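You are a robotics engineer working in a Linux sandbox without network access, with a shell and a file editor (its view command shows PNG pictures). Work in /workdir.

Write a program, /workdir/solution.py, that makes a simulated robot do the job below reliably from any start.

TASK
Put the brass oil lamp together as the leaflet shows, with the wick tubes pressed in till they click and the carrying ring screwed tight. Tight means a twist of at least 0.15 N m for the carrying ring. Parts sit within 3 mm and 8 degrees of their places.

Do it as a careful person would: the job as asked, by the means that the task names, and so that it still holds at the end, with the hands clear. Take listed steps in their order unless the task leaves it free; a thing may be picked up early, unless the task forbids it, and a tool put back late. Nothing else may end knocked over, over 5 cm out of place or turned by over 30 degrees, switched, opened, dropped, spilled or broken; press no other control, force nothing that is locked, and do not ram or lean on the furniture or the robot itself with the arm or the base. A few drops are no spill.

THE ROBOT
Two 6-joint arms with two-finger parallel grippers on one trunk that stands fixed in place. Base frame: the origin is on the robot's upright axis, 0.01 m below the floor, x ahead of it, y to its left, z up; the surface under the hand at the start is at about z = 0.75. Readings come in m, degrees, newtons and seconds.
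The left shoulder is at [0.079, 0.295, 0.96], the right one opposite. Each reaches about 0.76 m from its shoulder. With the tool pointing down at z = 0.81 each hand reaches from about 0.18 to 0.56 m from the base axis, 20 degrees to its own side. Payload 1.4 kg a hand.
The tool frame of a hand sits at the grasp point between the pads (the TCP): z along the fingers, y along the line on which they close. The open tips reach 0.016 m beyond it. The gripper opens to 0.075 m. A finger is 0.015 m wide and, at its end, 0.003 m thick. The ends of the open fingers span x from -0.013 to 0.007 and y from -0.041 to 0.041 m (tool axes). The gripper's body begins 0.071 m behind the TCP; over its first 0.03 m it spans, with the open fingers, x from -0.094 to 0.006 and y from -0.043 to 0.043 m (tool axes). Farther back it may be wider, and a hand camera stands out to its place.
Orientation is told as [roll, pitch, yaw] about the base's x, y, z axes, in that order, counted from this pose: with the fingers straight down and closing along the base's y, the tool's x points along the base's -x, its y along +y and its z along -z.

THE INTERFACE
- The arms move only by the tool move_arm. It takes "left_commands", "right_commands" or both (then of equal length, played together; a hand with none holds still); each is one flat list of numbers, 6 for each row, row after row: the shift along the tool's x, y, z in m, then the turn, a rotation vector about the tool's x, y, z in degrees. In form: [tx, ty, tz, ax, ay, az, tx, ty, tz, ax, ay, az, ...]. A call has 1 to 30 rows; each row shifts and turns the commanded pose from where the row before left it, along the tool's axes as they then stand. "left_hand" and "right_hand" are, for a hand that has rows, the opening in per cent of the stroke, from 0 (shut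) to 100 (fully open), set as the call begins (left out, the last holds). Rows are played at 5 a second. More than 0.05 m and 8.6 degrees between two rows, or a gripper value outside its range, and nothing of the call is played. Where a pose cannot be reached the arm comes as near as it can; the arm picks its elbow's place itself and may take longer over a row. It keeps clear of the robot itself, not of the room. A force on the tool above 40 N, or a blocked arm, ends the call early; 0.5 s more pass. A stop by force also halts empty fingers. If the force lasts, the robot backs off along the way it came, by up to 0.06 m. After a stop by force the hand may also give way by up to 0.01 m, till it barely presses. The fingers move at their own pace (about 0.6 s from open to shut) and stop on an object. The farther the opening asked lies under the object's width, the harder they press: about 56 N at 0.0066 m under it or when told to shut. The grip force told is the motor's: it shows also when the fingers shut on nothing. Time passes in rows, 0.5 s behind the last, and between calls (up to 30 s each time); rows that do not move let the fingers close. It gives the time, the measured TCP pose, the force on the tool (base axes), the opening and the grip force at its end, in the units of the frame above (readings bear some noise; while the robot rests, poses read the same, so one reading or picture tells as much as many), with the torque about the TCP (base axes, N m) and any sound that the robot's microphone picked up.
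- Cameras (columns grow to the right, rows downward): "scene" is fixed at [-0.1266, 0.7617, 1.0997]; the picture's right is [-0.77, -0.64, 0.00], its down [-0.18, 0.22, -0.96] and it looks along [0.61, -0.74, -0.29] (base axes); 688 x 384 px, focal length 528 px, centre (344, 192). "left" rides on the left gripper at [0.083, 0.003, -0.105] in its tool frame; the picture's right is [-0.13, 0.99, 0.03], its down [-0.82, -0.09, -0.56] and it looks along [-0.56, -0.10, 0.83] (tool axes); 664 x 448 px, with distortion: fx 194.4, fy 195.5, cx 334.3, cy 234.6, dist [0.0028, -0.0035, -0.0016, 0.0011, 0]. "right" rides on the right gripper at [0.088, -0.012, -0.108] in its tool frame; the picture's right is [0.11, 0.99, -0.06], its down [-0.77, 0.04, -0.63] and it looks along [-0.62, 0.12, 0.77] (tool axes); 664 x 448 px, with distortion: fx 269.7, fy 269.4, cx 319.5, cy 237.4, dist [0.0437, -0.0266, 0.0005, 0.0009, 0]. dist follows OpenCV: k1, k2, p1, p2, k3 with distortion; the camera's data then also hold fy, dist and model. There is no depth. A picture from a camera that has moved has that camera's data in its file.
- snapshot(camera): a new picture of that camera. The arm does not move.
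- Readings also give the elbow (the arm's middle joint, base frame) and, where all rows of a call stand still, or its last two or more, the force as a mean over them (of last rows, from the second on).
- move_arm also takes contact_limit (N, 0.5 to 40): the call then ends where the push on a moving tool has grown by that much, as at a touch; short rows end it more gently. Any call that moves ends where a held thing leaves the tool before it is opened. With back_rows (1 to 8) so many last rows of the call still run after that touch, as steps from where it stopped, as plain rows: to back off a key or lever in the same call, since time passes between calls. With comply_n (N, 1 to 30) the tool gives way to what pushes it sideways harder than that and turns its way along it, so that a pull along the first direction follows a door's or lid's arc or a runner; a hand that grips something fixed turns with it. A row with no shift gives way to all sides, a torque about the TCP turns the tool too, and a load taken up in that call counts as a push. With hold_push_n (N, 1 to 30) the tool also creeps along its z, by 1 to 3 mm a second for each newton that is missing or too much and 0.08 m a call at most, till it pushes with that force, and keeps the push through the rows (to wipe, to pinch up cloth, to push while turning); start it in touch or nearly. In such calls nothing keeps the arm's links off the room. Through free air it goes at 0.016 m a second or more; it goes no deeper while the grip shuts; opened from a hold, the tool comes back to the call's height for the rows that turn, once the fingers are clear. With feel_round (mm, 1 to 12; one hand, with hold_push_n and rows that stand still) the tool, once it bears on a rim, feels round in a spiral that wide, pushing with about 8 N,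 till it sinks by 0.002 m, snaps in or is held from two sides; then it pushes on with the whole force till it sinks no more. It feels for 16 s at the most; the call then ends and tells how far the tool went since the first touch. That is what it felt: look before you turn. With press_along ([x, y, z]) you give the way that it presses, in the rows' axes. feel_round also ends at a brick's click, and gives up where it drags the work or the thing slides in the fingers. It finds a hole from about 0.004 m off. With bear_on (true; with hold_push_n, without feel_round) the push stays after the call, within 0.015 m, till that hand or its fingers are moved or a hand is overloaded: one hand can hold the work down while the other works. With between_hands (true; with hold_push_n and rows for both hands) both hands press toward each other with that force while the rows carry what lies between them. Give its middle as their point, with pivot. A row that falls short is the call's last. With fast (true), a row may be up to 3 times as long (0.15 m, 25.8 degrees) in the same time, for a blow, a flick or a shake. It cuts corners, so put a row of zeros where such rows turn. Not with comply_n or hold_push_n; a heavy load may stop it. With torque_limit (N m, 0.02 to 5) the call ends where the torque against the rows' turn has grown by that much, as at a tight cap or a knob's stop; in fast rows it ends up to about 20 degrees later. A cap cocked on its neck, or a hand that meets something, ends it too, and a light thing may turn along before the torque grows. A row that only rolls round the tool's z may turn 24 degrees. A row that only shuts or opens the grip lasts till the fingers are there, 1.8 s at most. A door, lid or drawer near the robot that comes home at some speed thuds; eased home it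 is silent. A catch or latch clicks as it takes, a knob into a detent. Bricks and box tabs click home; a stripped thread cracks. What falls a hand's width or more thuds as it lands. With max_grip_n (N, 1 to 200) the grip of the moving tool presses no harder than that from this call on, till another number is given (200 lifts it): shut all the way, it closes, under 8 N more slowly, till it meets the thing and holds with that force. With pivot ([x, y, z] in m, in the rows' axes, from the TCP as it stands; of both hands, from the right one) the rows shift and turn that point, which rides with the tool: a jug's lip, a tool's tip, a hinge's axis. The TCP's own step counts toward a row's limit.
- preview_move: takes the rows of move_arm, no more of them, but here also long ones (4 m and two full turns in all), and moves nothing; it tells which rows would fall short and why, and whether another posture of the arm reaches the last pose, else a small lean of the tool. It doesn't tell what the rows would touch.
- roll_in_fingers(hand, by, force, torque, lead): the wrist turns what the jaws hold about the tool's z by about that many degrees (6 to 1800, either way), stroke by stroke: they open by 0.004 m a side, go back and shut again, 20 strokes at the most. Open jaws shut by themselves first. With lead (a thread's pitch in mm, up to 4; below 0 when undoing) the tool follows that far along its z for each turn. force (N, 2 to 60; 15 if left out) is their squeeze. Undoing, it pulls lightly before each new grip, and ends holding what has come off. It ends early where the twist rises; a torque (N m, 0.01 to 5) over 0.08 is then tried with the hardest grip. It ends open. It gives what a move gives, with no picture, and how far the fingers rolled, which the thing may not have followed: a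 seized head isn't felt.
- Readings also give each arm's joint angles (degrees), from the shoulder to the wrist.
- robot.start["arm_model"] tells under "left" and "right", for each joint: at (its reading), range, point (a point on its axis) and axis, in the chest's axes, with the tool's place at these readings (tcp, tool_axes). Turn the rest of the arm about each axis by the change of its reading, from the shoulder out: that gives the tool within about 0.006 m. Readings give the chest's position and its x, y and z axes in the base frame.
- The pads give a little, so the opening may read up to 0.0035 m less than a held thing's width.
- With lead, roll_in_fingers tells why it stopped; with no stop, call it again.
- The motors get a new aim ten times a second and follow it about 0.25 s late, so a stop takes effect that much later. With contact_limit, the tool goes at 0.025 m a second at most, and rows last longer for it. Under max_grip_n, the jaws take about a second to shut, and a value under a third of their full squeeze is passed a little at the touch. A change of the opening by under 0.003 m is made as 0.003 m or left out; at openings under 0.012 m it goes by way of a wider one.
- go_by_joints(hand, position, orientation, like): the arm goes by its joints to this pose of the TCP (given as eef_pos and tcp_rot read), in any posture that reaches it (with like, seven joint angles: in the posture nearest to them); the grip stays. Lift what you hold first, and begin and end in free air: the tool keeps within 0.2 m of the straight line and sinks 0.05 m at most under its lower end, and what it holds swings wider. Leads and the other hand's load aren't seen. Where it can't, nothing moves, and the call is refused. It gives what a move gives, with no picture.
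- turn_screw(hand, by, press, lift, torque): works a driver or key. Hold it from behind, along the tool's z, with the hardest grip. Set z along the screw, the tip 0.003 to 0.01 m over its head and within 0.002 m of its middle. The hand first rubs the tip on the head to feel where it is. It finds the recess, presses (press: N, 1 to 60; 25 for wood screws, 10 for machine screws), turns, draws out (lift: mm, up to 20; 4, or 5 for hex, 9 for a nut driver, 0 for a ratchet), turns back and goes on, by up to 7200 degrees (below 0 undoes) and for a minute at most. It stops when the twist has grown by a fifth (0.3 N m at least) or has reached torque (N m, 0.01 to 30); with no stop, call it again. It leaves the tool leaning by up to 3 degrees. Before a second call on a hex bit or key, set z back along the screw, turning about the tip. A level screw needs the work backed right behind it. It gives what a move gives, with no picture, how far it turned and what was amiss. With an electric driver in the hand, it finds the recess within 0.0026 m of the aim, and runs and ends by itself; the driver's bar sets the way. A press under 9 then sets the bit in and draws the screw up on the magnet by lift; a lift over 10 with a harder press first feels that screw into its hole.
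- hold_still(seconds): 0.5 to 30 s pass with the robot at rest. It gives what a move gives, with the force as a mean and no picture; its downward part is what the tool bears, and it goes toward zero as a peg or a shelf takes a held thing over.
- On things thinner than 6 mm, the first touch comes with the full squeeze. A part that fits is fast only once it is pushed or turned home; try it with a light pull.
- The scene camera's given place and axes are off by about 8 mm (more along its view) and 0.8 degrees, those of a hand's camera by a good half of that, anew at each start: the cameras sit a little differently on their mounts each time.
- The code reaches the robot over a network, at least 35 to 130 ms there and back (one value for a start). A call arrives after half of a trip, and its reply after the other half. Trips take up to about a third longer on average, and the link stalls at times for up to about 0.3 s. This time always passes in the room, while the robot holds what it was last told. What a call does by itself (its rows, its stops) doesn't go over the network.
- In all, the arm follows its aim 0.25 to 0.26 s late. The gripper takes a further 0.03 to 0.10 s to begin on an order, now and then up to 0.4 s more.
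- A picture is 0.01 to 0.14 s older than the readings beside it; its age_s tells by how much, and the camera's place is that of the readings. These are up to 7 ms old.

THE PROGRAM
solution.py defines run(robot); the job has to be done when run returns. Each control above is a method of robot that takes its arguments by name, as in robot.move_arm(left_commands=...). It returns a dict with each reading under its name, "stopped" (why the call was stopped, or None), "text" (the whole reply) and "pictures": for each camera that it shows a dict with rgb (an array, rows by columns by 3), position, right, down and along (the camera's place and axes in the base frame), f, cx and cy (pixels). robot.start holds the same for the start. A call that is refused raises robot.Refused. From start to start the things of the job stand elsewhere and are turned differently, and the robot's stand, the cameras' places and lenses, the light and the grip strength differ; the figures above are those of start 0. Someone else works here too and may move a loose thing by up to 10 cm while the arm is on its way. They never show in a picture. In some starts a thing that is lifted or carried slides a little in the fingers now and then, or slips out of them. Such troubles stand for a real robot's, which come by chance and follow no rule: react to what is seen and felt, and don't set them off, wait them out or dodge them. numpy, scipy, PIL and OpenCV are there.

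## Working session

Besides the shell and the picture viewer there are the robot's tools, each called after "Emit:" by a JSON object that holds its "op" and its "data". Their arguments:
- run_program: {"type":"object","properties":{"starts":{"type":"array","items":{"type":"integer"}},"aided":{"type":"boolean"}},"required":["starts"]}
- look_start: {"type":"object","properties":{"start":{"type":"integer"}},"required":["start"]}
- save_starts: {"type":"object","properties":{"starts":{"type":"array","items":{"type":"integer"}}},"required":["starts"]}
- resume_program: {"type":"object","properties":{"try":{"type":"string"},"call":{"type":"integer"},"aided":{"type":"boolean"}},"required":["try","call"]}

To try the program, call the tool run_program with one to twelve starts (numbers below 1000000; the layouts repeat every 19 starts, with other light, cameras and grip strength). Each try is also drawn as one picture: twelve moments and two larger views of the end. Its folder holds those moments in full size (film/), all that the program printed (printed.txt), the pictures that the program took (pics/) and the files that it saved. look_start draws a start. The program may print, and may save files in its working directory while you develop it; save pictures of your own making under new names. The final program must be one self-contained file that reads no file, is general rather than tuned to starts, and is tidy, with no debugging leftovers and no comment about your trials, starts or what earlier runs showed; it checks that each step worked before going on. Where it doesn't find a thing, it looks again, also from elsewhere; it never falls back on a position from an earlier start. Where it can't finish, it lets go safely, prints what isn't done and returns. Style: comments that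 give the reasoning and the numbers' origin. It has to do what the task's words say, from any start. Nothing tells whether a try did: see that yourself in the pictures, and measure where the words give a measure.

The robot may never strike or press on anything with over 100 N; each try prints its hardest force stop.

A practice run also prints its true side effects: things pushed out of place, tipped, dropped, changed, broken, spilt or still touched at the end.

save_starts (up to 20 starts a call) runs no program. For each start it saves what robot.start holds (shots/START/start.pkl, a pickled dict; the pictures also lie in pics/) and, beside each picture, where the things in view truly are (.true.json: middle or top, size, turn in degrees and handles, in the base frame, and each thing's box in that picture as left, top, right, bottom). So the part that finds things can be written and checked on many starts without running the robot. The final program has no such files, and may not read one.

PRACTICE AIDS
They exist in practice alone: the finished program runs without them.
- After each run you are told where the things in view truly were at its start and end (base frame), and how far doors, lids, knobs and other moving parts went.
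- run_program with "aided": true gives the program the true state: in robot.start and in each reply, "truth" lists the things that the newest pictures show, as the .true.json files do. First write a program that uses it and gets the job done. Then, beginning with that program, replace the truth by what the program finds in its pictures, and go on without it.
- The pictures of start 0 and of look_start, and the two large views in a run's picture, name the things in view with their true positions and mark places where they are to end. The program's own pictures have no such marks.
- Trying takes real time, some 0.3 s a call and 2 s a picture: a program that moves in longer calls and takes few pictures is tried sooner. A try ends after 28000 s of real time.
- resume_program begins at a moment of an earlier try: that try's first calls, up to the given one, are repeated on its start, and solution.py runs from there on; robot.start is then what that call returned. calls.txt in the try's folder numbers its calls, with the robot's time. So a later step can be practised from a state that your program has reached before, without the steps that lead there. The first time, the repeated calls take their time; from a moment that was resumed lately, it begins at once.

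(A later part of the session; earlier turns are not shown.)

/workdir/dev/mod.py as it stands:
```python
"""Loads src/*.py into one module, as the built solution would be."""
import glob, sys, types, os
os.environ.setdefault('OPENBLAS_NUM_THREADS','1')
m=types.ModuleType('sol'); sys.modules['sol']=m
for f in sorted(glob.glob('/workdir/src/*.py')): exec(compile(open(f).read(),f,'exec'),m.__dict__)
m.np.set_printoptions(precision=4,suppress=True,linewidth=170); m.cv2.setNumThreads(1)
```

```bash
cd /workdir; cat src/70_handling.py
```

```text
# ---------------------------------------------------------------- handling

class Handling(Stock):
    """Takes parts up and sets them down."""

    def space_at(self, arm, thing, **changes):
        """An arm's room for taking a part."""
        space = self.space(arm, other=PARK, **changes)
        space.floor = min(thing.lowest, self.table.z + 0.003)
        return space

    def plan(self, thing, site, fine=False):
        grips = [best_grip(thing, site, self.space_at(arm, thing), self.space(arm, [thing], other=PARK), fine)
                 for arm in ([site.arm] if site.arm else self.arms)
                 if norm(thing.middle[:2] - arm.root[:2]) < 0.74 + thing.shape.radius]
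        grip = min(filter(None, grips), key=lambda grip: grip.cost, default=None)
        log('plan', thing.kind, thing.middle.round(3), round(deg(np.arccos(.99999 * thing.T[2, 2]))), grip and (grip.arm.name, round(float(grip.cost), 2), grip.hold.spot, round(deg(np.arctan2(-grip.tool[2, 0], -grip.tool[2, 2]))), site.goals[grip.goal][:3, 3].round(3), round(deg(np.arccos(.99999 * site.goals[grip.goal][2, 2])))))
        return grip

    def within_reach(self, thing, bearable, **changes):
        """Whether a hand could take a part at a bearable cost if the table were changed so."""
        return any(picking(self.space_at(arm, thing, **changes), thing, hold, *grips_on(thing, hold)).min(initial=99) < bearable
                   for hold in HOLDS[thing.kind] if hold.cost < bearable for arm in self.arms)

    def remoteness(self, thing):
        return min(norm((thing.middle - arm.root)[:2]) for arm in self.arms)

    def reach(self, arm, tool, opening=None):
        self.travel(arm, arm.joints_for(tool), opening)

    def in_dish(self, thing):
        return thing.kind == "cap" and thing.lowest > self.table.z + 0.001 and any(
            part.kind == "dish" and norm((part.middle - thing.middle)[:2]) < 0.05 for part in self.parts)

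    def refit(self, thing, views):
        """Corrects a loose part's pose. If the last view does not bear it out, it is sought anew."""
        if self.in_dish(thing):
            return
        before = thing.middle   #dev
        lying = abs(thing.T[2, 2]) < 0.997
        play = freedom(0.003, 0.002, 0.05 if lying else 0.005, 0.08 * (lying or thing.kind in FOLD))
        outlines = fit(views, [([thing], play)], self.parts)[0][0]
        log('refit', thing.kind, ((thing.middle - before) / MM).round(1), np.round([likeness([o]) for o in outlines], 2))
        show(views, [thing])
        if likeness(outlines) < 0.25 or len(outlines[-1].support) > 15 and likeness(outlines[-1:]) < 0.15:
            self.lose(thing)
            raise Failed(f"the {thing.kind} is no longer where it was")

    def examine(self, thing):
        views = self.close_ups(thing.middle, viewing_distance(thing.shape.radius), 2, thing)
        if thing.kind == "tube":
            twin, others = end_for_end(thing), [part for part in self.parts if part is not thing]
            if any(best is twin for _, best in rated([copy.copy(thing), twin], views, others, 0.05)[:1]):
                log('FLIPPED')
                thing.T = twin.T
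        self.refit(thing, views)
        return views

    def arrive(self, arm, tool, depth):
        """Brings the open fingers round something, to within a millimetre or two."""
        aside = apply(inv(tool), arm.tool[:3, 3])
        if norm(aside[1]) > 0.003:   # in line first, lest a finger land on it
            arm.glide(tool @ pose(aside * (1, 0, 1)))
        for bearable in (2.2, 2.6, 3, 4):
            arm.glide(tool)
            if norm(arm.tool[:3, 3] - tool[:3, 3]) > 0.012:
                break
            arm.trim(Z * depth, apply(tool, Z * depth), 1.3 * MM, 1.3 * MM, 4)
            miss = apply(arm.tool, Z * depth) - apply(tool, Z * depth)
            log('  arrived', (miss / MM).round(1), (aside / MM).round(1))
            if norm(miss) < bearable * MM:
                return
            arm.glide(tool @ pose(-0.025 * Z))
        raise Failed("the fingers do not get to their place")

    def take(self, thing, grip, views):
        arm, hold = grip.arm, grip.hold
        arm.tried += (thing.T @ grip.tool,)
        self.park(self.rig.other(arm))
        self.reach(arm, thing.T @ grip.tool @ pose(-0.04 * Z), opening_for(hold))
        view = self.look(arm)
        if self.part("foot") in self.doubted:
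            raise Failed("the foot is not where it was")
        self.refit(thing, views + [view])
        try:
            self.arrive(arm, thing.T @ grip.tool, hold.depth * MM)
        except Failed:   # a fingertip has met something that is not on the map
            self.table.bar(apply(thing.T @ grip.tool, TIP + np.outer((-1, 1), (arm.opening / 2 + 0.002) * Y)))
            raise
        arm.close(hold.squeeze)
        log('  closed', arm.opening, (step_between(thing.T @ grip.tool, arm.tool) / MM).round(1))
        spare = 7 if thing.racked else min(4, 0.7 * hold.width)   # the rack may keep a shield askew between the pads
        if not -min(4, 0.7 * hold.width) < arm.opening / MM - hold.width * thing.scale < spare:
            if thing.kind != "foot":
                self.lose(thing)
            self.release(arm)   # whatever they have got instead must not be carried off
            raise Failed(f"the fingers missed the {thing.kind}")
        thing.in_hand, thing.home, arm.held = squeezed(thing, hold, inv(thing.T) @ arm.tool), thing.T, thing
        start = arm.tool
        if thing.racked:
            self.draw_out(arm, thing)
        if thing.kind != "foot":
            self.lift(arm, thing.home[2, 3] + 0.04 - thing.T[2, 3])
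            log('  lifted', ((arm.tool - start)[:3, 3] / MM).round())
            if norm((arm.tool - start)[:3, 3]) < 0.022:   # a loose part's weight costs a few of the 40 mm at most
                arm.glide(start)
                self.release(arm)
                self.lose(thing)
                raise Failed(f"what was taken for the {thing.kind} does not come up")
        thing.lifted = arm.q

    def draw_out(self, arm, shield):
        """Draws a shield just out of its rack. The rack is light and may bind on the tang, which
        then does not show; it is put down again, and the fingers ease off for a moment."""
        start = arm.tool
        for _ in range(4):
            arm.glide(shifted(start, 0.02 * Z))
            tang = brassiness(self.look(arm), [shield.at(0, 0, z) for z in range(-2, 4)])
            log('  tang', tang)
            if tang > 0.35:
                return
            arm.glide(start)
            arm.follow([arm.q], 2, opening=0.012)
            arm.close(arm.squeeze)
            start = arm.tool
            shield.in_hand = inv(start) @ shield.home
        raise Failed("the shield sticks in its rack")

    def lift(self, arm, height):
        """Goes up; at the end of its reach the arm has to draw in as well, and high up to lean."""
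        if arm.held and self.under_lamp(arm.held):
            return arm.glide(self.way_out(arm), 0.005)
        inward = -heading(azimuth(arm.tool[:3, 3] - arm.root))
        goals = [nudged(arm.tool, height * np.r_[Z + share * inward, lean * np.cross(Z, inward)])
                 for share, lean in ((0, 0), (0.3, 0), (0.8, 0), (0, 3), (0, 6))]
        goal = next((goal for goal in goals if arm.line(goal) is not None), goals[0])
        arm.glide(goal)
        if arm.held:
            arm.weigh(goal)

    def under_lamp(self, thing):
        """Whether a part has fallen to where the lamp's dish or spouts overhang it."""
        return any(part.kind in ("dish", "font") and thing.middle[2] < part.middle[2] - 0.01
                   and 0.02 < norm((thing.middle - part.middle)[:2]) < part.shape.radius + thing.shape.radius
                   for part in self.lamp)

    def way_out(self, arm):
        """The end of the straight move on which the hand has most room, and its part catches least on the lamp."""
        space, outline = self.space(arm), picked(arm.held.surface, 100)

        def room(step):
            path = arm.line(shifted(arm.tool, step), 0.005)
            points = outline + np.linspace(0.1, 1, 12)[:, None, None] * step
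            depths = np.max([part.body.depth(apply(inv(part.T), points)).max(1) for part in self.lamp], 0)
            return -np.inf if path is None else space.clearance(path, None, 0.006).mean() - 3 * depths.clip(-0.002).mean()
        ways = [np.cos(rise) * heading(toward) + np.sin(rise) * Z for toward, rise in grid(compass(16), rad([12, 25, 40, 65]))]
        return shifted(arm.tool, max(0.06 * np.array([Z] + ways), key=room))

    def release(self, arm, back=0.04):
        arm.held = None
        arm.follow([arm.q], 1, opening=arm.opening + LET_GO)
        goals = [arm.tool @ pose(-back * Z) @ spin(Y, lean) for lean in (0, -0.1, 0.1, -0.25, 0.25)]
        arm.glide(next((goal for goal in goals if arm.line(goal) is not None), goals[0]), rest=0)

    def room(self, without):
        """For each cell of the table, how far it is from anything that stands there, or from the edge."""
        free = (self.table.heights == 0) & (self.table.margin > 0)
        for part in self.parts:
            if part not in without:
                free[self.table.cell(part.surface)] = False
        return ndimage.distance_transform_edt(free) * self.table.CELL

    def handy(self, thing, site=None):
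        """Poses on free table from which an arm can well take a part on to its site: at a middling
        distance, and turned to the arm as it will be there; or else lying with its top away from it."""
        # A shield cannot stand on the table. A lid that is let go at 60 degrees falls upright.
        rests = rad({"shield": [94], "lid": [0, 60, 135]}.get(thing.kind, RESTS[thing.kind]))
        T = spin(X, rests * np.sign(thing.T[2, 1] + 0.1)) @ pose(-thing.shape.middle)
        if thing.kind not in FOLD:
            T = T @ spin(Z, np.sign(thing.T[2, 1] + 0.1) * np.pi / 2 - azimuth(thing.T[2]))
        T[:, 2, 3] += self.table.z - apply(T, thing.shape.corners)[..., 2].min(1)
        spots = grid(np.arange(0.25, 0.6, 0.025), np.arange(-0.55, 0.56, 0.025), [0], compass(24))
        goals = (pose(spots[:, :3]) @ spin(Z, spots[:, 3]) @ T[:, None]).reshape(-1, 4, 4)
        outline = apply(goals, picked(thinned(thing.shape.surface, 0.012), 40))
        lane = cKDTree(self.lane[:, :2]).query(self.table.spots)[0].reshape(self.table.heights.shape)
        room = np.minimum(self.room([thing]), lane - 0.09)[self.table.cell(outline)].min(1)
        goals, room = goals[room > 0.015], room[room > 0.015]
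        spots, lying, costs = apply(goals, thing.shape.middle), goals[:, 2, 2] < 0.9, []
        for arm in self.arms:
            line, askew, unfit = (spots - arm.root)[:, :2], 0, False
            if site and thing.kind in FOLD:
                goal = site.goals[np.argmin(site.costs)]
                wanted = azimuth(goal[:3, 0]) - azimuth(goal[:3, 3] - arm.root)
                askew = wrap(azimuth(goals[:, :3, 0]) - azimuth(line) - wanted, 2 * np.pi / FOLD[thing.kind])
                # A shield that is taken lying goes in with the fingers nearly level, and square to its face.
                unfit = site.arm not in (None, arm) or thing.kind == "shield" and abs(np.cos(wanted)) > 0.7
            askew = np.where(lying, wrap(azimuth(goals[:, :3, 2]) - azimuth(line)), askew)
            costs.append(((norm(line, axis=1) - np.where(lying, 0.33, 0.42)) / 0.07) ** 2 + (askew / 0.8) ** 2 + 20 * unfit)
        crowded = (np.maximum(0, 0.05 - room) / 0.02) ** 2 + (np.maximum(0, 0.33 - spots[:, 0]) / 0.05) ** 2
        way = norm(spots - thing.middle, axis=1)
        return Site(goals, np.min(costs, 0) + crowded + way / 0.25 + 2 * (way < 0.04) + 5 * (T[0, 2, 2] - goals[:, 2, 2]), 0)

    def halfway(self, thing, site):
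        """The handy poses; those are cheapest that lie near the first from which a plan leads on to the site."""
        goals, costs = self.handy(thing, site)[:2]
        marks, untried, now = apply(goals, thing.shape.middle + np.outer((0, 0.06), Z)), costs.copy(), thing.T
        for _ in range(20):
            best = np.argmin(untried)
            apart = norm(marks - marks[best], axis=2).max(1)
            try:
                thing.T = goals[best]
                grip = self.plan(thing, site)
            finally:
                thing.T = now
            if grip and grip.cost < 12:
                return Site(goals, costs + np.minimum(apart / 0.025, 6), 0)
            untried[apart < 0.05] = np.inf
        return Site(goals, costs, 0)

    def set_down(self, arm, goal):
        thing = arm.held
        above = shifted(goal, 0.02 * Z) @ inv(thing.in_hand)
        self.reach(arm, above)
        arm.weigh(above)
        arm.glide(shifted(above, -0.0215 * Z), 0.006)
        thing.T = shifted(goal, (thing.middle - apply(goal, thing.shape.middle)) * (1, 1, 0))
        self.release(arm)

    def slide(self, arm, goal):
        """The foot weighs more than a hand may bear, so it stays on the table. Friction leaves it
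        short of the hand's aim; the second stroke aims as much beyond the goal."""
        foot = arm.held
        tool = goal @ inv(foot.in_hand)
        arm.glide(tool, 0.006)
        log('  slid', (step_between(goal, foot.T) / MM).round(), arm.force)
        arm.glide(shifted(tool, (tool - arm.tool)[:3, 3] * (1, 1, 0)), 0.006)
        log('  slid', (step_between(goal, foot.T) / MM).round(), arm.force)
        foot.T = shifted(goal, (arm.tool - tool)[:3, 3] * (1, 1, 0))
        self.release(arm)

    def move(self, thing, site, views):
        """Puts a part elsewhere on the table."""
        near = self.remoteness(thing) < 0.7   # at full stretch only the very tips get hold, and shoot it off
        grip = self.plan(thing, site) or near and self.plan(thing, site, fine=True)
        if not grip:
            self.unblock(thing)
            raise Failed(f"there is no way to get hold of the {thing.kind}")
        self.take(thing, grip, views)
        (self.slide if thing.kind == "foot" else self.set_down)(grip.arm, site.goals[grip.goal])

    def put_aside(self, thing):
        self.uncover(thing)
        views = self.examine(thing)
        self.move(thing, self.handy(thing), views)

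    def put_back(self, arm):
        """Sets a held part down where it was taken; if that is awkward or has been tried, on free table."""
        thing = arm.held
        goals, costs = self.handy(thing)[:2]
        if thing.home is not None:
            homes, thing.home = thing.home @ spin(Z, compass(FOLD.get(thing.kind, 24))), None
            goals, costs = np.vstack([homes, goals]), np.r_[np.zeros(len(homes)), costs + 8]
        site = Site(goals, costs + np.random.rand(len(goals)), 0)
        costs = placing(self.space(arm, [thing], other=PARK), site, arm.opening, thing.in_hand)
        log('put back', np.argmin(costs), costs.min())
        self.set_down(arm, goals[np.argmin(costs)])

    def uncover(self, thing):
        """Moves any larger part under which a part has rolled, lest it be lifted along."""
        above = thing.surface + np.arange(0.005, 0.04, 0.002)[:, None, None] * Z
        for other in [] if self.in_dish(thing) else self.loose():
            if other.kind in ("dish", "font", "arm") and other.shape.radius > thing.shape.radius:
                if cKDTree(other.surface).query(above, distance_upper_bound=MM)[0].min() < MM:
                    log('UNCOVER', thing.kind, other.kind)
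                    self.put_aside(other)

    def unblock(self, thing):
        """Moves a neighbour that bars the way to a part; else shifts the part without a grip, and seeks it anew."""
        others = [part for part in self.loose() if part is not thing and part.kind != "foot"]
        others.sort(key=lambda part: norm(part.middle - thing.middle))
        for other in [] if self.within_reach(thing, 15) else others[:4]:
            if self.within_reach(thing, 15, without=[other]) and self.within_reach(other, 7):
                return self.put_aside(other)
        if thing.kind != "foot":
            first = [self.drag] if self.remoteness(thing) > 0.6 else []   # the others may take it farther still
            with contextlib.suppress(Failed):
                for remedy in first + [self.overturn, self.nudge, self.drag]:
                    if remedy(thing):
                        break
            self.lose(thing)

    def overturn(self, dish):
        """Rights a dish that lies on its boss: one finger slides under its rim, which is 6 mm over the
        table, and swings it over the far edge."""
        if dish.kind != "dish" or dish.T[2, 2] > -0.9:
            return False
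        toward, lean, roll = grid(compass(48) + np.random.rand(), rad([58, 62, 66, 70]), rad([-90, 90])).T
        ahead, middle, opening = heading(toward), np.r_[dish.middle[:2], self.table.z + 0.004], 0.04
        tools = hand_pose(middle - 0.034 * ahead, toward, lean, roll)
        tools = tools @ pose(np.outer(np.sign(tools[:, 2, 1]), opening / 2 * Y) - TIP)
        before = shifted(tools, -0.025 * ahead)
        arc = [shifted(tools, 0.1 * (1 - np.cos(a)) * ahead + (0.085 * np.sin(a) - 0.002) * Z)
               for a in rad([0, 30, 60, 90, 110])]
        landing = middle + 0.1 * ahead
        room = self.room([dish])[self.table.cell(landing)]
        costs = 30 * norm(landing[:, :2] - (0.4, 0), axis=1) - 100 * np.minimum(room, 0.06)
        arm, n = self.begin_stroke(dish, costs - 10 * lean, opening, before, tools, arc[2])
        for station in arc if arm else []:
            arm.glide(station[n], 0.006)
        return bool(arm)

    def begin_stroke(self, thing, costs, opening, starts, ends, beyond):
        """Picks the cheapest of some strokes at a part for which a hand has room, and brings that hand
        to its start. Returns the arm (None if there is no room) and the stroke's number."""
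        above = shifted(starts, 0.04 * Z)
        totals = [comfort(self.space(arm, [thing], other=PARK), ends,
                          comfort(self.space(arm, other=PARK), starts, costs, opening, above, above, 400),
                          opening, starts, beyond, 200) for arm in self.arms]
        k, n = np.unravel_index(np.argmin(totals), np.shape(totals))
        log('stroke', k, np.min(totals), starts[n][:3, 2])
        if np.isinf(totals[k][n]):
            return None, n
        arm = self.arms[k]
        self.park(self.rig.other(arm))
        self.reach(arm, above[n], opening)
        arm.glide(starts[n], 0.006)
        arm.trim(TIP, apply(starts[n], TIP), 1.5 * MM, 1.5 * MM, 4)
        return arm, n

    def nudge(self, thing):
        """Pushes a part from behind."""
        toward, lean, push = grid(compass(16), rad([0, 20, 40]), compass(16) + np.random.rand()).T
        surface, push = thing.surface, heading(push)
        middle = surface[np.argmin(norm(surface - thing.middle, axis=1))] if thing.kind == "arm" else thing.middle
        middle = np.r_[middle[:2], max(middle[2] - 0.002, self.table.z + 0.005)]
        behind = (middle - surface) @ push.T * (np.abs((surface - middle) @ cross(push, Z).T) < 0.012)
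        tools = hand_pose(middle - push * (behind.max(0)[:, None] + 0.012), toward, lean) @ pose(-0.014 * Z)
        return self.shove(thing, tools, push, 0, 0)

    def drag(self, thing):
        """Draws a part in by the friction on its top, which the hand reaches some 30 mm farther out than
        its sides. Borne on a little behind its middle, it neither turns nor tips."""
        surface, towards = thing.surface, [azimuth(thing.middle - arm.root) for arm in self.arms]
        tops = picked(surface[surface[:, 2] > surface[:, 2].max() - MM], 16)
        top, toward, lean, roll, aside = grid(range(len(tops)), towards, rad([20, 40, 50, 60, 65, 70]), rad([0, -90, 90]),
                                              rad([-50, -25, 0, 25, 50])).T
        tops, push = tops[np.int32(top)], -heading(toward + aside)
        tools = hand_pose(tops, toward, lean, roll) @ pose(-TIP)
        tools[:, 2, 3] += tops[:, 2] + 0.003 - apply(tools, TIP_CORNERS)[..., 2].min(1)
        return self.shove(thing, tools, push, norm((tops + 0.005 * push - thing.middle)[:, :2], axis=1) / 0.002, 5)

    def shove(self, thing, tools, pushes, costs, press):
        """Moves a part toward free table with the closed fingertips, from the best of these poses along
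        its push, bearing down with press (N). Tells whether any of them could be reached."""
        steps = 0.045 * pushes
        room = self.room([thing])[self.table.cell(picked(thing.surface, 40) + 0.8 * steps[:, None])]
        costs += 30 * norm((thing.middle + steps)[:, :2] - (0.4, 0), axis=1) - 200 * np.minimum(room, 0.03).mean(1)
        ends, away = shifted(tools, steps), shifted(tools, 0.8 * steps + 0.04 * Z)
        arm, n = self.begin_stroke(thing, costs, 0.002, tools, ends, away)
        if arm:
            if press:
                arm.glide(shifted(arm.tool, -0.007 * Z), 0.004)
            arm.glide(shifted(arm.tool, steps[n]), 0.005, lead=-press * arm.jacobian(arm.q, TIP)[2] / arm.STIFFNESS)
            log('  shoved', press, (step_between(ends[n], arm.tool) / MM).round(), arm.force)
            arm.glide(away[n], 0.006)
        return bool(arm)

    def fetch(self, kind, site):
        """Takes up a part of this kind with a grip that suits the site, if need be after laying it
        better. Returns the arm that holds it."""
        things = [part for part in self.loose() if part.kind == kind]
        if not things:
            raise Failed(f"no {kind} is to be found")
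        grips = [self.plan(thing, site) for thing in things] if len(things) > 1 else [None]
        thing = things[np.argmin([grip.cost if grip else np.inf for grip in grips])]
        self.uncover(thing)
        for bearable in (7, 12, np.inf, np.inf):
            views = self.examine(thing)
            grip = self.plan(thing, site, fine=thing.racked)   # a shield could only be laid worse than it stands
            better = None if grip and (grip.cost < bearable or thing.racked) else self.halfway(thing, site)
            if grip and not (better and self.plan(thing, better)):
                self.take(thing, grip, views)
                return grip.arm
            self.move(thing, better, views)
        raise Failed(f"there is no way to bring the {kind} to its place")
```

```bash
cd /workdir; cat src/75_job.py
```

```text
# --------------------------------------------------------------------- job

STEPS = ["foot", "baluster", "dish", "ball", "font"] + ["tube"] * 4 + ["cap"] * 4 + ["lid", "arm", "ring"] + ["shield"] * 2


class Job(Mounting):
    """Goes through the leaflet's steps, checks each, and mends what goes wrong."""

    def left(self):
        return list((Counter(STEPS) - Counter(part.kind for part in self.lamp)).elements())

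    def due(self):
        return next(iter(self.left()), None)

    def choose_spot(self):
        """The lamp is built where one hand can stand over it to turn the ring, and the other
        still reaches it well. The lane leads from the foot's place to there."""
        foot = self.part("foot")
        self.main = main = self.arms[int(self.part("foot" if "ring" in self.missing() else "ring").middle[1] < 0)]
        spots = grid(np.arange(0.34, 0.5, 0.01), np.arange(-0.3, 0.301, 0.01), [foot.T[2, 3]])
        lanes = np.linspace(foot.T[:3, 3], spots, 12)
        room = self.room(self.parts)[self.table.cell(lanes)]
        tools = hand_pose(spots + Z * 0.25 * self.scale, azimuth(spots - main.root) + rad([[-90], [0], [90]]), rad(20))
        q = main.joints_for(tools, 3)
        costs = np.where(main.leeway(q) > 0.04, 0.5 * strain(main, q), 99 * norm(spots - main.root, axis=1)).max(0)
        costs += ((norm((spots - self.rig.other(main).root)[:, :2], axis=1) - 0.46) / 0.08) ** 2
        costs += (np.maximum(0, 0.13 - room[-1]) / 0.04) ** 2 + (np.maximum(0, 0.39 - spots[:, 0]) / 0.04) ** 2
        costs += np.maximum(0, 0.078 - room[3:]).sum(0) / 0.0002
        costs += 0.7 * sum(self.gap(part, lanes).min(0) < 0.085 for part in self.parts if part is not foot)
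        self.lane = lanes[:, np.argmin(costs)]
        log('spot', self.lane[-1], costs.min(), [float(norm((self.lane[-1] - a.root)[:2]).round(3)) for a in self.arms])

    @staticmethod
    def gap(part, places):
        return cKDTree(part.surface[:, :2]).query(places[..., :2])[0]

    def make_room(self):
        """Moves the parts that lie in the dish, in the lane, or where the lamp will bar the way to them.
        The shields are better left in their rack, since they cannot stand elsewhere."""
        spot = self.lane[-1]
        font = pose(spot + 0.113 * Z) @ spin(Z, azimuth(spot - self.main.root) + np.pi / 4)
        lamp = [Thing("foot", pose(spot), self.scale), Thing("font", font, self.scale)]
        for thing in sorted(self.loose(), key=lambda part: (not self.in_dish(part), part.middle[0])):
            if thing.kind != "foot" and (self.in_dish(thing) or self.gap(thing, self.lane[1:]).min() < 0.085
                                         or thing.kind != "shield" and not self.within_reach(thing, 7, extra=lamp)):
                self.put_aside(thing)

    def set_foot(self):
        self.choose_spot()
        self.make_room()
        foot = self.part("foot")
        if norm(self.lane[-1] - self.lane[0]) > 0.015:
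            views = self.examine(foot)
            self.move(foot, Site(pose(self.lane[-1]) @ spin(Z, compass(24)), 0, 0), views)
        views = self.close_ups(foot.middle, 0.27, 4, foot, 70)
        fit(views, [([foot], freedom(0.004, 0.002, 0.005, 0, 0.01))], self.parts, 0.006)
        log('foot', foot.T[:3, 3], foot.T[:3, 2], foot.scale, self.scale)
        if foot in self.doubted or norm(foot.T[:3, 3] - self.lane[-1]) > 0.025:
            raise Failed("the foot is not on its spot")
        self.lamp.append(foot)
        self.lane[:] = foot.T[:3, 3]

    def mount(self, kind):
        site = self.site(kind)
        arm = self.fetch(kind, site)
        thing = arm.held
        self.rig.heard -= CLICKS
        for tries_left in (2, 1, 0):
            costs = placing(self.space(arm, [thing], other=PARK), self.site(kind), arm.opening, thing.in_hand)
            if np.isinf(costs.min()):
                raise Failed(f"the {kind} cannot be put in as it is held")
            try:
                self.insert(arm, np.argmin(costs))
                break
            except Failed as trouble:
                print(f"setback: {trouble}")
                log('RETRY', trouble)
                self.back_off(arm)
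                if not (arm.held and tries_left):
                    raise Failed(f"the {kind} is not put in") from trouble
                self.park(self.rig.other(arm))
                self.inspect()
        if not site.arm:
            self.release(arm)
            if self.seated([self.look(arm) for arm in self.arms], thing) > 0.3:
                self.unconfirmed.remove(thing)
            else:   # it, or what bears it, may have turned as the fingers let go
                self.inspect()

    def fasten(self, part):
        if part.kind == "tube":
            self.press(part)
        else:
            self.screw(part)

    def seated(self, views, part):
        """How well views show a part in its seat: about 0.6 if it is there, and 0.1 if the seat is empty."""
        twin, others = copy.copy(part), [other for other in self.parts if other is not part]
        outlines = fit(views, [([twin], freedom(0.001, 0.001, 0.01, 0.01))], others, 0.002)[0][0]
        log('   seated', part.kind, round(likeness(outlines), 2), round(presence(views, part, self.parts), 2), (step_between(part.T, twin.T) / MM).round(1)[[0, 1, 2, 5]])
        return likeness(outlines) + 0.25 * presence(views, part, self.parts)

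    def confirm(self, part, views):
        """A part of the lamp that does not show in its seat, not even from near by, counts as lost."""
        dump((views, self.lamp, self.parts), 'cf_%s' % part.kind)
        if self.seated(views, part) < 0.3:
            views = self.close_ups(part.middle, 0.02 + viewing_distance(part.shape.radius), 3, part, 85)
            if self.seated(views, part) < 0.3:
                self.lamp.remove(part)
                self.unfastened = None if self.unfastened is part else self.unfastened
                self.lose(part)
                raise Failed(f"the {part.kind} is not in its seat")
        self.unconfirmed.discard(part)

    def inspect(self):
        """Measures the lamp from all sides and checks the parts that could be out of their seats. Returns the views."""
        foot = self.lamp[0]
        self.doubted = [part for part in self.doubted if part is not foot]
        views = self.close_ups(foot.at(0, 0, 130), 0.27, 4, foot, 70)
        if foot in self.doubted:
            raise Failed("the lamp is not where it was")
        fit(views, [(self.lamp, freedom(0.004, 0.001, 0.002))], self.parts, 0.006)
        self.lane[:] = foot.T[:3, 3]
        for group in filter(None, (self.mounted("font", "tube", "cap"), self.mounted("arm", "shield"), self.mounted("ring"))):
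            angles = np.linspace(-np.pi, np.pi, 91) / FOLD[group[0].kind]
            turns = turned(np.eye(4), np.outer(angles, Z), foot.middle)
            points = apply(turns, np.vstack([part.core for part in group]))
            turn = turns[np.argmax(sum(brassiness(view, points) for view in views) - 0.1 * np.abs(angles))]
            for part in group:
                part.T = turn @ part.T
            fit(views, [(group, freedom(yaw=0.05))], self.parts, 0.004)
            log('   yaw', group[0].kind, deg(azimuth(turn[:3, 0])).round(), deg(azimuth(group[0].T[:3, 0])).round(1))
        for part in list(self.lamp):
            if part.kind in ("cap", "shield") or part in self.unconfirmed or part is self.unfastened:
                self.confirm(part, views)
        return views

    def look_into_seats(self, kind, views):
        """A part that has been given up for lost may be in a seat after all."""
        goals = self.site(kind).goals
        for goal in goals[np.unique(goals[:, :3, 3].round(3), axis=0, return_index=True)[1]]:
            guess = Thing(kind, goal, self.scale)
            if self.seated(views, guess) > 0.42:
                self.parts.append(guess)
                return self.seat(guess, goal)

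    def arm_askew(self):
        """How far the shade arm is from the middle between two spouts, in degrees."""
        turn = azimuth(self.part("arm").T[:3, 0]) - azimuth(self.part("font").T[:3, 0])
        return abs(deg(wrap(turn - np.pi / 4, np.pi / 2)))

    def dropped(self, arm):
        """A part has slipped from the fingers. Over its seat, it may well have fallen into it."""
        thing, arm.held = arm.held, None
        if self.lamp and thing.kind == self.due():
            goals = self.site(thing.kind).goals
            goal = goals[np.argmin(norm(goals[:, :2, 3] - thing.T[:2, 3], axis=1))]
            if norm(goal[:2, 3] - thing.T[:2, 3]) < 0.004:
                return self.seat(thing, goal)
        self.lose(thing)

    def back_off(self, arm):
        """Takes a hand out of the work, with its part if it still has it."""
        thing, rise = arm.held, 0.025
        if thing and thing.kind != "foot":
            with contextlib.suppress(Failed):
                arm.close(arm.squeeze)
            top = self.part("foot").at(0, 0, ROD_TOP)
            threaded = norm((thing.middle - top)[:2]) < 0.02
            rise += threaded * max(0, top[2] - thing.at(0, 0, HUB_BOTTOM * (thing.kind == "arm"))[2])
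            if arm.slipped or threaded and thing.kind in STACK and arm.opening < 0.009:   # or closed on the rod
                self.dropped(arm)
        with contextlib.suppress(Failed):
            if arm.held and thing.kind != "foot":
                self.lift(arm, rise)
            elif arm.held or self.space(arm).clearance(arm.q) < 0.008:
                self.release(arm)

    def withdraw(self):
        """Empties and parks both hands."""
        for arm in sorted(self.arms, key=lambda arm: -arm.opening):
            self.back_off(arm)
            if arm.held:
                self.put_back(arm)
            self.park(arm)

    def catch_up(self):
        """Looks into what the pictures have put in doubt, and for what is missing."""
        if "thud" in self.rig.heard:
            self.rig.heard.remove("thud")
            self.doubted += self.lamp[:1]
        while self.doubted:
            part = self.doubted[0]
            self.doubted = [other for other in self.doubted if other is not part]
            if part in self.lamp:
                views = self.inspect()
                if self.due() in self.missing() and not self.unfastened:
                    self.look_into_seats(self.due(), views)
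            elif part in self.parts:
                self.examine(part)
        # What a whole search has not turned up is sought again only when the work cannot go on without it.
        if self.vain_hunts < (1 if any(part.kind == self.due() for part in self.loose()) else 3):
            self.hunt()

    def advance(self):
        """Does the next thing that is to be done. Tells whether there was one."""
        if not self.unfastened:
            self.catch_up()
        kind = self.due()
        if self.unfastened:
            self.fasten(self.unfastened)
        elif kind == "foot":
            self.set_foot()
        elif kind:
            if kind in ("dish", "font"):
                self.make_room()
            if kind in ("lid", "ring"):   # the last chances to get at what is under them
                self.inspect()
            if kind == "ring" and self.arm_askew() > 5:   # of the 8 degrees allowed, 3 are left for the measure's error
                self.lamp.remove(self.part("arm"))
                raise Failed("the shade arm is askew")
            self.mount(kind)
        else:
            self.inspect()
            return False
        if not self.unfastened: checkpoint(self, '%02d' % len(self.lamp))   #dev
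        return True

    def assemble(self):
        setbacks, troubled = Counter(), False
        while True:
            try:
                if troubled:
                    self.withdraw()
                    self.doubted += self.lamp[:1]
                    troubled = False
                    self.catch_up()
                if not self.advance():
                    return
            except (Failed, ValueError) as trouble:   # numpy raises the latter where a search comes up empty
                print(f"setback: {trouble}")
                log('SETBACK', trouble, '' if isinstance(trouble, Failed) else __import__('traceback').format_exc())
                troubled = True
                setbacks[len(self.lamp)] += 1
                checkpoint(self, 'setback%d' % setbacks.total())
                if setbacks[len(self.lamp)] > 9:
                    raise


def run(robot):
    job = Job(Rig(robot))
    try:
        job.take_stock(job.survey())
        checkpoint(job, 'stock')
        job.assemble()
        print("the lamp is put together" if job.arm_askew() < 8 else "not done: the shade arm has ended up askew")
    except (Failed, ValueError) as trouble:
        steps = [f"fastening the {job.unfastened.kind}"] if job.unfastened else []
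        print(f"given up, since {trouble}; not done: {', '.join(steps + job.left())}")
    for _ in range(3):
        with contextlib.suppress(Failed, ValueError):
            return job.withdraw()
```

```bash
cd /workdir; cat src/62_stock.py; grep -n "def rated" -A32 src/*.py; grep -n "def end_for_end" -A12 src/*.py; grep -n "RESTS" src/*.py
```

```text
# ------------------------------------------------------------------- stock

class Stock(Bench):
    """Finds the parts, and finds them again when they are no longer where they were."""

    trail = np.array([0.4, 0.0])   # where the search for what is missing begins
    vain_hunts = 0
    strays = ()                    # the kinds that have left the places where the table's map shows them

    def missing(self):
        return list((Counter(PARTS) - Counter(part.kind for part in self.parts)).elements())

    def add(self, thing):
        if thing:
            log('found', thing.kind, thing.middle.round(3), round(thing.score, 2), 'z', round((thing.lowest - self.table.z) / MM, 1))
            self.parts.append(thing)
            if thing.kind not in self.strays or thing.lowest > self.table.z + 0.005:
                self.table.leave_out(thing)
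        return thing

    def lose(self, thing):
        self.parts.remove(thing)
        self.trail, self.vain_hunts = thing.middle, 0
        self.strays += (thing.kind,)

    def evidence(self, views, centre, reach, height):
        centre = np.r_[centre[:2], self.table.z]
        return Evidence(views, centre - (*reach, 0.008), centre + (*reach, height), self.table.holds)

    def take_stock(self, views):
        learn_table_colours(views)
        self.table = Table(views)
        learn_wood_hues(views, self.table)
        log('wood', [round(arm.wood_hue, 2) for arm in self.arms])
        evidence = self.evidence(views, (0.525, 0), (0.425, 0.85), 0.09)
        self.find_large(views, evidence, [], 0.2)
        self.level(views)
        barren = []
        self.look_closely(evidence, barren, [], self.table.specks())
        self.level([])
        self.look_into_dish(0.35)
        self.trail = barren[0].middle if barren else self.trail

    def find_large(self, views, evidence, fallen, least):
        for kind in self.missing():
            if kind not in SMALL:
                thing = self.add(find_part(views, evidence, [kind], self.parts, self.scale, self.table.z, fallen, least))
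                if thing and kind == "foot":   # all parts share one size, which the largest tells best
                    fit(best_views(views, thing.middle, 14), [([thing], freedom(0.003, 0.003, 0.01, 0, 0.03))])
                    self.scale = thing.scale

    def look_closely(self, evidence, barren, fallen, specks=()):
        """Goes to wherever brass is left over, then to any other speck on the table.
        Places that turn out empty are added to barren."""
        def allowed(places):   # on the table or on something low, and not the leaflet's print
            height, cell = places[..., 2] - self.table.z, self.table.cell(places)
            top = np.maximum(0.02 + self.table.heights[cell], 0.045 * bool(fallen))
            return (-0.003 < height) & (height < np.minimum(top, self.table.margin[cell]))

        while self.missing() and len(barren) < 30:
            evidence.explain(self.parts + barren)
            places = [p for p in specks if all(norm(p - t.middle) > t.shape.radius for t in self.parts + barren)]
            place = next((p for p in (evidence.densest(allowed), *places) if p is not None), None)
            if place is None:
                return
            count, size = len(self.parts), max(shape_of(kind, self.scale).radius for kind in self.missing())
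            views = self.close_ups(place, viewing_distance(size), 4 if fallen else 3)
            near = self.evidence(views, place, (1.8 * size,) * 2, 0.08 if fallen else 0.06)
            self.find_large(views, near, fallen, 0.33)
            if set(self.missing()) & set(SMALL):
                thing = find_part(views, near, SMALL, self.parts, self.scale, self.table.z, fallen, 0.33)
                on_table = thing and thing.lowest < self.table.z + 0.005 and self.table.holds(thing.middle)
                self.add(thing if on_table or thing and allowed(thing.middle) else None)
            if len(self.parts) == count:
                barren.append(Thing("ball", pose(place - 0.014 * Z), 1.3))

    def look_into_dish(self, least):
        """Brass in brass has no outline, so the dish gets a search of its own while nothing overhangs it."""
        if "cap" in self.missing() and any(part.kind == "dish" for part in self.loose()):
            dish = self.part("dish")
            views = self.close_ups(dish.middle, 0.21, 6, dish, 30)
            fit(views, [([dish], freedom(0.003, 0.002, 0.005))], self.parts)
            while "cap" in self.missing():
                merit, cap = search_dish(views, dish, "cap", [part for part in self.parts if part.kind in SMALL])
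                cap.score = merit   #dev
                if not self.add(cap if merit > least else None):
                    return

    def hunt(self):
        """Looks for what is missing: round the place where it last was, then all over the table."""
        if self.missing() and self.vain_hunts == 1:   # it may have knocked a small part away, and be taken for that
            self.parts = [part for part in self.parts if part.kind not in SMALL or part in self.lamp]
        barren, places = [], grid((0.3, 0.55), np.linspace(-0.48, 0.48, 5))
        for place in [self.trail[:2], *places[np.argsort(norm(places - self.trail[:2], axis=1))]]:
            if not self.missing():
                return
            log('hunt', self.missing(), place)
            views = self.close_ups(np.r_[place, self.table.z], 0.28, 5)
            evidence = self.evidence(views, place, (0.2, 0.2), 0.09)
            fallen = [kind for kind in self.missing() if kind != "foot"]
            self.find_large(views, evidence, fallen, 0.5)
            self.look_closely(evidence, barren, fallen)
        self.look_into_dish(0.3)
        self.vain_hunts += bool(self.missing())
src/55_search.py:158:def rated(guesses, views, others, tilt):
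src/55_search.py-159-    """Fits the guesses, which may tilt by about so much. Returns pairs of merit and guess, the best first."""
src/55_search.py-160-    pairs = []
src/55_search.py-161-    for guess in guesses:
src/55_search.py-162-        play = freedom(0.003, 0.003, tilt, 0.2, 0.03 * (guess.kind == "foot"))
src/55_search.py-163-        merit = likeness(fit(views, [([guess], play)], others, 0.005)[0][0]) - 0.35 * tilt   # freedom flatters a fit
src/55_search.py-164-        if guess.kind == "tube":
src/55_search.py-165-            merit += 0.2 * whiteness(views, guess.at(0, 0, 30.5)) - 0.05
src/55_search.py-166-        if not any(clashes(guess, other) for other in others):
src/55_search.py-167-            pairs.append((merit, guess))
src/55_search.py-168-    return sorted(pairs, key=lambda pair: -pair[0])
src/55_search.py-169-
src/55_search.py-170-
src/55_search.py-171-def end_for_end(tube):
src/55_search.py-172-    """A tube turned about its collar. Its outline fits fairly well that way, too."""
src/55_search.py-173-    return Thing("tube", tube.T @ pose(0.029 * tube.scale * Z) @ spin(X, np.pi), tube.scale)
src/55_search.py-174-
src/55_search.py-175-
src/55_search.py-176-def distinct(guesses):
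src/55_search.py-177-    """Leaves out the guesses that are turned almost like an earlier one."""
src/55_search.py-178-    kept = []
src/55_search.py-179-    for guess in guesses:
src/55_search.py-180-        twins = (guess.T @ spin(Z, compass(FOLD.get(guess.kind, 36))))[:, :3, :3]
src/55_search.py-181-        if all(norm(twins - other.T[:3, :3], axis=(1, 2)).min() * guess.shape.radius > 0.014 for other in kept):
src/55_search.py-182-            kept.append(guess)
src/55_search.py-183-    return kept
src/55_search.py-184-
src/55_search.py-185-
src/55_search.py-186-def find_part(views, evidence, kinds, known, scale, floor, fallen, least):
src/55_search.py-187-    """The best match for one of these kinds in the brass that is left; None if none is good.
src/55_search.py-188-    The kinds in fallen may lie in any way at all."""
src/55_search.py-189-    evidence.explain(known)
src/55_search.py-190-    rests = [(kind, tilt) for kind in kinds for tilt in RESTS[kind][:None if kind in (*fallen, "cap") else 1]]
src/55_search.py:171:def end_for_end(tube):
src/55_search.py-172-    """A tube turned about its collar. Its outline fits fairly well that way, too."""
src/55_search.py-173-    return Thing("tube", tube.T @ pose(0.029 * tube.scale * Z) @ spin(X, np.pi), tube.scale)
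src/55_search.py-174-
src/55_search.py-175-
src/55_search.py-176-def distinct(guesses):
src/55_search.py-177-    """Leaves out the guesses that are turned almost like an earlier one."""
src/55_search.py-178-    kept = []
src/55_search.py-179-    for guess in guesses:
src/55_search.py-180-        twins = (guess.T @ spin(Z, compass(FOLD.get(guess.kind, 36))))[:, :3, :3]
src/55_search.py-181-        if all(norm(twins - other.T[:3, :3], axis=(1, 2)).min() * guess.shape.radius > 0.014 for other in kept):
src/55_search.py-182-            kept.append(guess)
src/55_search.py-183-    return kept
src/55_search.py:9:RESTS = {"foot": [0], "baluster": (0, 88, 102, 180), "ball": (0, 90), "tube": (90, 0), "cap": (0, 90),
src/55_search.py:190:    rests = [(kind, tilt) for kind in kinds for tilt in RESTS[kind][:None if kind in (*fallen, "cap") else 1]]
src/70_handling.py:177:        rests = rad({"shield": [94], "lid": [0, 60, 135]}.get(thing.kind, RESTS[thing.kind]))
```

```bash
cd /workdir; cat dev/harness.py; cat dev/full.py; cat dev/upto.py; ls runs/061_start112 | head -80; grep -n "ball" runs/061_start112/log.txt | head -70
```

```text
import mod; from sol import *; import sys, sol, pickle, time, traceback, os
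import resource,ctypes
trim=ctypes.CDLL(None).malloc_trim
class Proxy:
    def __init__(s,robot,n=0): s._r=robot; s.n=n; s.start=robot.start; s.Refused=robot.Refused; s.last=robot.start; s.truth=robot.start.get('truth'); s.f=open('replies.pkl','ab')
    def __getattr__(s,name):
        f=getattr(s._r,name)
        def g(**k):
            r=f(**k); s.n+=1
            if 'left_eef_pos' in r: s.last=r
            if r.get('truth'): s.truth=r['truth']
            pickle.dump((s.n,name,k,{a:b for a,b in r.items() if a!='pictures'}),s.f); s.f.flush()
            odd={a:b for a,b in r.items() if not a.startswith(('left_','right_','chest','time_s','text','pictures','truth','arm_model','taken','left joints allow','right joints allow')) and b is not None}
            if odd: log('   ',name,odd)
            return r
        return g
P=[None]
def log(*a):
    p=P[0]
    with open('log.txt','a') as f: print('%d %.0fs'%(p.n,p.last['time_s']) if p else '',*a,file=f)
sol.log=log
def begin(robot):
    P[0]=Proxy(robot); return P[0]
class Pick(pickle.Pickler):
    def persistent_id(s,o): return 'robot' if isinstance(o,Proxy) else None
class Unpick(pickle.Unpickler):
    def persistent_load(s,i): return P[0]
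def dump(o,name):
    with open(name,'wb') as f: Pick(f).dump(o)
def _view(d):
    v=View.__new__(View); v.__dict__.update(d); return v
def _set(v,d): v.__dict__.update(d)
class Light(Pick):
    def reducer_override(s,o):
        if isinstance(o,Landmarks): return type(None),()
        if isinstance(o,View): return _view,({k:x for k,x in o.__dict__.items() if k not in('colour','bare','descriptors','bearings','blur')},)
        return NotImplemented
def light(o,name):
    with open('d_%04d_%s.pkl'%(P[0].n if P[0] else 0,name),'wb') as f: Light(f).dump(o)
sol.dump=light
def lload(name):
    o=load(name); views=o[0] if isinstance(o,tuple) else o
    for v in views:
        if v.arm.table_colour is not None: v.classify()
    return o
def load(name):
    o=Unpick(open(name,'rb')).load()
    if isinstance(o,tuple) and len(o)==2 and isinstance(o[1],Job): o[1].__dict__={'unconfirmed':set(),'unfastened':None,**o[1].__dict__}
    return o
sol.checkpoint=checkpoint
def resume(robot,path):
    begin(robot); n,o=load('/workdir/runs/'+path); P[0].n=n; return o
def replies(p):
    R=[];f=open(p,'rb')
    try:
        while 1: R.append(pickle.load(f))
    except EOFError: return R
import glob
def cal(s):
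    return load(sorted(glob.glob(f'/workdir/runs/*_start{s}/ck_cal.pkl'))[-1])[1]
STARTS=(0,2,3,5,10,11,14,15,16,17,18)
def stock(s):
    return load(sorted(glob.glob(f'/workdir/runs/*_start{s}/ck_stock.pkl'))[-1])[1]
def job(robot,path):
    j=resume(robot,path); j.__class__=Job; j.rig.robot=P[0]; J[0]=j; return j
J=[None]
def guarded(f):
    def run(robot):
        try: f(robot)
        except Exception as e:
            log('CRASH',repr(e),[f'{os.path.basename(x.filename)}:{x.lineno}' for x in traceback.extract_tb(e.__traceback__)])
            if J[0]: checkpoint(J[0],'crash')
    return run
import fcntl
G=[]
def gate(n=4):
    """at most n programs in the memory-hungry stage; leaves at checkpoint 'stock'"""
    import select
    while not G:
        for k in range(n):
            f=open(f'/workdir/tmp/gate{k}','w')
            try: fcntl.flock(f,fcntl.LOCK_EX|fcntl.LOCK_NB); G.append(f); break
            except OSError: f.close()
        else: select.select([],[],[],2)
import json
def reviews(run,j,a,b):
    """the views of a run's snapshots a..b, rebuilt with job j's calibration"""
    out=[]; files=iter(sorted(glob.glob(f'/workdir/runs/{run}/pics/*.png'),key=lambda f:int(os.path.basename(f).split('_')[0]))[3:])
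    for n,name,k,r in replies(f'/workdir/runs/{run}/replies.pkl'):
        if n>b: break
        if name=='snapshot': f=next(files)
        if 'left_eef_pos' in r and n>a-8:
            for arm in j.arms:
                q=arm.q; arm.read(r); arm.slack=np.where(abs(arm.q-q)>.01,np.sign(arm.q-q),arm.slack)
        if n>=a and name=='snapshot':
            c=k['camera']; assert c in f
            pic=dict(json.load(open(f[:-3]+'json')),rgb=cv2.imread(f)[...,::-1])
            class R:
                def snapshot(s,camera): return {'pictures':{c:pic}}
            j.rig.robot=R(); out.append(j.rig.look(j.arms[c=='right'])); out[-1].n=n
    return out
import sys; sys.path.insert(0,'/workdir/dev')
from rect import *
@guarded
def run(robot):
    gate(); sol.run(begin(robot)); log('END',J[0].left())
import sys; sys.path.insert(0,'/workdir/dev')
from rect import *
@guarded
def run(robot):
    j=job(robot,'CK'); adv=Job.advance
    Job.advance=lambda s: len(s.lamp)<UPTO and adv(s)
    j.withdraw(); j.assemble(); j.withdraw()
ck_01.pkl
ck_02.pkl
ck_03.pkl
ck_cal.pkl
ck_setback1.pkl
ck_setback2.pkl
ck_setback3.pkl
ck_setback4.pkl
ck_setback5.pkl
ck_setback6.pkl
ck_setback7.pkl
ck_setback8.pkl
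ck_setback9.pkl
ck_stock.pkl
d_0068_survey.pkl
d_0460_m_baluster.pkl
d_0463_m_baluster.pkl
d_0472_m_baluster.pkl
d_0475_m_baluster.pkl
d_0510_m_dish.pkl
d_0513_m_dish.pkl
d_0522_m_dish.pkl
d_0554_m_ball.pkl
d_0557_m_ball.pkl
d_0563_m_ball.pkl
d_0566_m_ball.pkl
d_0571_m_ball.pkl
d_0574_m_ball.pkl
d_0583_m_ball.pkl
d_0586_m_ball.pkl
d_0593_m_ball.pkl
d_0596_m_ball.pkl
d_0605_m_ball.pkl
d_0608_m_ball.pkl
d_0614_m_ball.pkl
d_0617_m_ball.pkl
d_0621_m_ball.pkl
d_0650_m_ball.pkl
d_0653_m_ball.pkl
d_0662_m_ball.pkl
d_0665_m_ball.pkl
d_0670_m_ball.pkl
d_0673_m_ball.pkl
d_0682_m_ball.pkl
d_0685_m_ball.pkl
d_0693_m_ball.pkl
d_0696_m_ball.pkl
d_0705_m_ball.pkl
d_0708_m_ball.pkl
d_0714_m_ball.pkl
d_0717_m_ball.pkl
d_0726_m_ball.pkl
d_0755_m_ball.pkl
d_0758_m_ball.pkl
d_0767_m_ball.pkl
d_0770_m_ball.pkl
d_0779_m_ball.pkl
d_0782_m_ball.pkl
d_0788_m_ball.pkl
d_0791_m_ball.pkl
d_0800_m_ball.pkl
d_0803_m_ball.pkl
d_0806_m_ball.pkl
d_0809_m_ball.pkl
d_0818_m_ball.pkl
d_0821_m_ball.pkl
d_0830_m_ball.pkl
d_0881_m_ball.pkl
d_0884_m_ball.pkl
d_0893_m_ball.pkl
d_0896_m_ball.pkl
d_0905_m_ball.pkl
d_0908_m_ball.pkl
d_0917_m_ball.pkl
d_0920_m_ball.pkl
d_0924_m_ball.pkl
d_0927_m_ball.pkl
d_0932_m_ball.pkl
d_0935_m_ball.pkl
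d_0939_m_ball.pkl
27:77 146s found ball [ 0.714 -0.114  0.753] 0.5 z -1.6
61:187 366s refit ball [-0.1 -0.3  0.2] [0.46 0.44]
62:187 366s plan ball [ 0.714 -0.114  0.754] 0 None
63:187 366s plan ball [ 0.714 -0.114  0.754] 0 ('right', 3.04, (0, 0, 11), 52, array([ 0.525, -0.3  ,  0.744]), 0)
64:190 372s refit ball [ 0.3  0.1 -0.4] [0.47 0.42 0.45]
71:208 402s hunt ['ball'] [ 0.7203 -0.1119]
74:237 457s found ball [ 0.718 -0.134  0.757] 0.53 z -0.9
76:243 481s refit ball [ 0.6  0.8 -0.2] [0.45 0.39]
77:243 481s plan ball [ 0.719 -0.133  0.756] 91 None
78:243 481s plan ball [ 0.719 -0.133  0.756] 91 ('right', 23.51, (0, 0, 14), -49, array([0.393, 0.232, 0.757]), 90)
79:246 489s refit ball [-0.5 -0.3  0.3] [0.47 0.4  0.57]
87:280 557s refit ball [-0.1 -0.2 -0.1] [0.48 0.4 ]
88:280 557s plan ball [ 0.718 -0.134  0.757] 92 None
89:280 557s plan ball [ 0.718 -0.134  0.757] 92 ('right', 24.5, (0, 0, 14), -50, array([0.393, 0.232, 0.757]), 90)
90:283 566s refit ball [-0.2 -0.1  0.1] [0.47 0.41 0.56]
98:317 634s refit ball [ 0.2 -0.1 -0.1] [0.46 0.42]
99:317 634s plan ball [ 0.718 -0.134  0.757] 91 None
100:317 634s plan ball [ 0.718 -0.134  0.757] 91 ('right', 26.55, (0, 0, 14), -49, array([0.393, 0.232, 0.757]), 90)
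101:320 642s refit ball [-0.3  0.1  0. ] [0.46 0.46 0.56]
109:354 712s refit ball [-0.1 -0.1  0.6] [0.47 0.41]
110:354 712s plan ball [ 0.718 -0.134  0.757] 92 None
111:354 712s plan ball [ 0.718 -0.134  0.757] 92 ('right', 27.63, (0, 0, 14), -50, array([0.393, 0.232, 0.757]), 90)
112:357 720s refit ball [ 0.1  0.  -0.3] [0.47 0.42 0.56]
168:538 1036s refit ball [ 2.4 -6.  -0.2] [0.43 0.24]
169:538 1036s plan ball [0.408 0.22  0.757] 90 ('left', 1.9, (0, 0, 11), 70, array([ 0.414, -0.076,  0.834]), 0)
170:541 1043s refit ball [ 0.1 -0.4 -0.1] [0.43 0.24 0.28]
211:621 1128s RETRY the ball does not go in
249:726 1259s RETRY the ball does not go in
287:830 1389s RETRY the ball does not go in
288:832 1392s SETBACK the ball is not put in 
291:864 1454s refit ball [-0.5 -1.9 -1. ] [0.22 0.31]
292:864 1454s plan ball [0.406 0.216 0.756] 93 ('left', 3.86, (0, 0, 11), 73, array([ 0.414, -0.075,  0.834]), 0)
293:867 1462s refit ball [-0.4 -0.1 -0.2] [0.19 0.32 0.25]
334:951 1552s RETRY the ball does not go in
372:1045 1668s RETRY the ball does not go in
410:1146 1794s RETRY the ball does not go in
411:1148 1798s SETBACK the ball is not put in 
414:1180 1859s refit ball [2.2 0.8 0.4] [0.23 0.29]
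415:1180 1859s plan ball [0.407 0.215 0.757] 98 ('left', 6.14, (0, 0, 11), 82, array([ 0.414, -0.075,  0.834]), 0)
416:1183 1867s refit ball [-0.   0.2 -0. ] [0.23 0.28 0.35]
457:1272 1964s RETRY the ball does not go in
495:1367 2084s RETRY the ball does not go in
533:1462 2201s RETRY the ball does not go in
534:1464 2205s SETBACK the ball is not put in 
537:1496 2266s refit ball [-0.2  0.1  0.9] [0.32 0.28]
538:1496 2266s plan ball [0.406 0.212 0.757] 100 ('left', 7.65, (0, 0, 11), 84, array([ 0.414, -0.075,  0.834]), 0)
539:1496 2266s plan ball [0.45  0.45  0.754] 0 ('left', 0.45, (0, 0, 11), 48, array([ 0.414, -0.075,  0.834]), 0)
540:1496 2266s plan ball [0.406 0.212 0.757] 100 ('left', 12.82, (0, 0, 11), 108, array([0.416, 0.395, 0.757]), 90)
541:1496 2266s plan ball [0.406 0.212 0.757] 100 ('left', 12.82, (0, 0, 11), 108, array([0.416, 0.395, 0.757]), 90)
542:1499 2300s refit ball [ 0.4 -0.4 -0.2] [0.35 0.28 0.41]
546:1517 2333s refit ball [ 2.   1.9 -0.1] [0.48 0.24]
547:1517 2333s plan ball [0.429 0.4   0.757] 89 ('left', 2.66, (0, 0, 11), 73, array([ 0.414, -0.075,  0.834]), 0)
548:1520 2341s refit ball [-0.1 -0.3  0.4] [0.45 0.27 0.34]
589:1596 2423s RETRY the ball does not go in
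627:1696 2549s RETRY the ball does not go in
665:1800 2679s RETRY the ball does not go in
666:1802 2682s SETBACK the ball is not put in 
669:1834 2742s refit ball [-4.2  2.2 -0.5] [0.33 0.39]
670:1834 2742s plan ball [0.425 0.4   0.757] 91 ('left', 4.57, (0, 0, 11), 83, array([ 0.414, -0.076,  0.834]), 0)
671:1837 2750s refit ball [-0.2  0.3 -0.1] [0.35 0.36 0.37]
712:1916 2836s RETRY the ball does not go in
713:1935 2873s SETBACK the ball cannot be put in as it is held 
716:1966 2926s refit ball [-2.3  1.7  0.2] [0.37 0.41]
717:1966 2926s plan ball [0.423 0.403 0.757] 92 ('left', 6.11, (0, 0, 11), 84, array([ 0.414, -0.076,  0.834]), 0)
718:1969 2934s refit ball [ 0.1  0.3 -0.1] [0.37 0.43 0.39]
```

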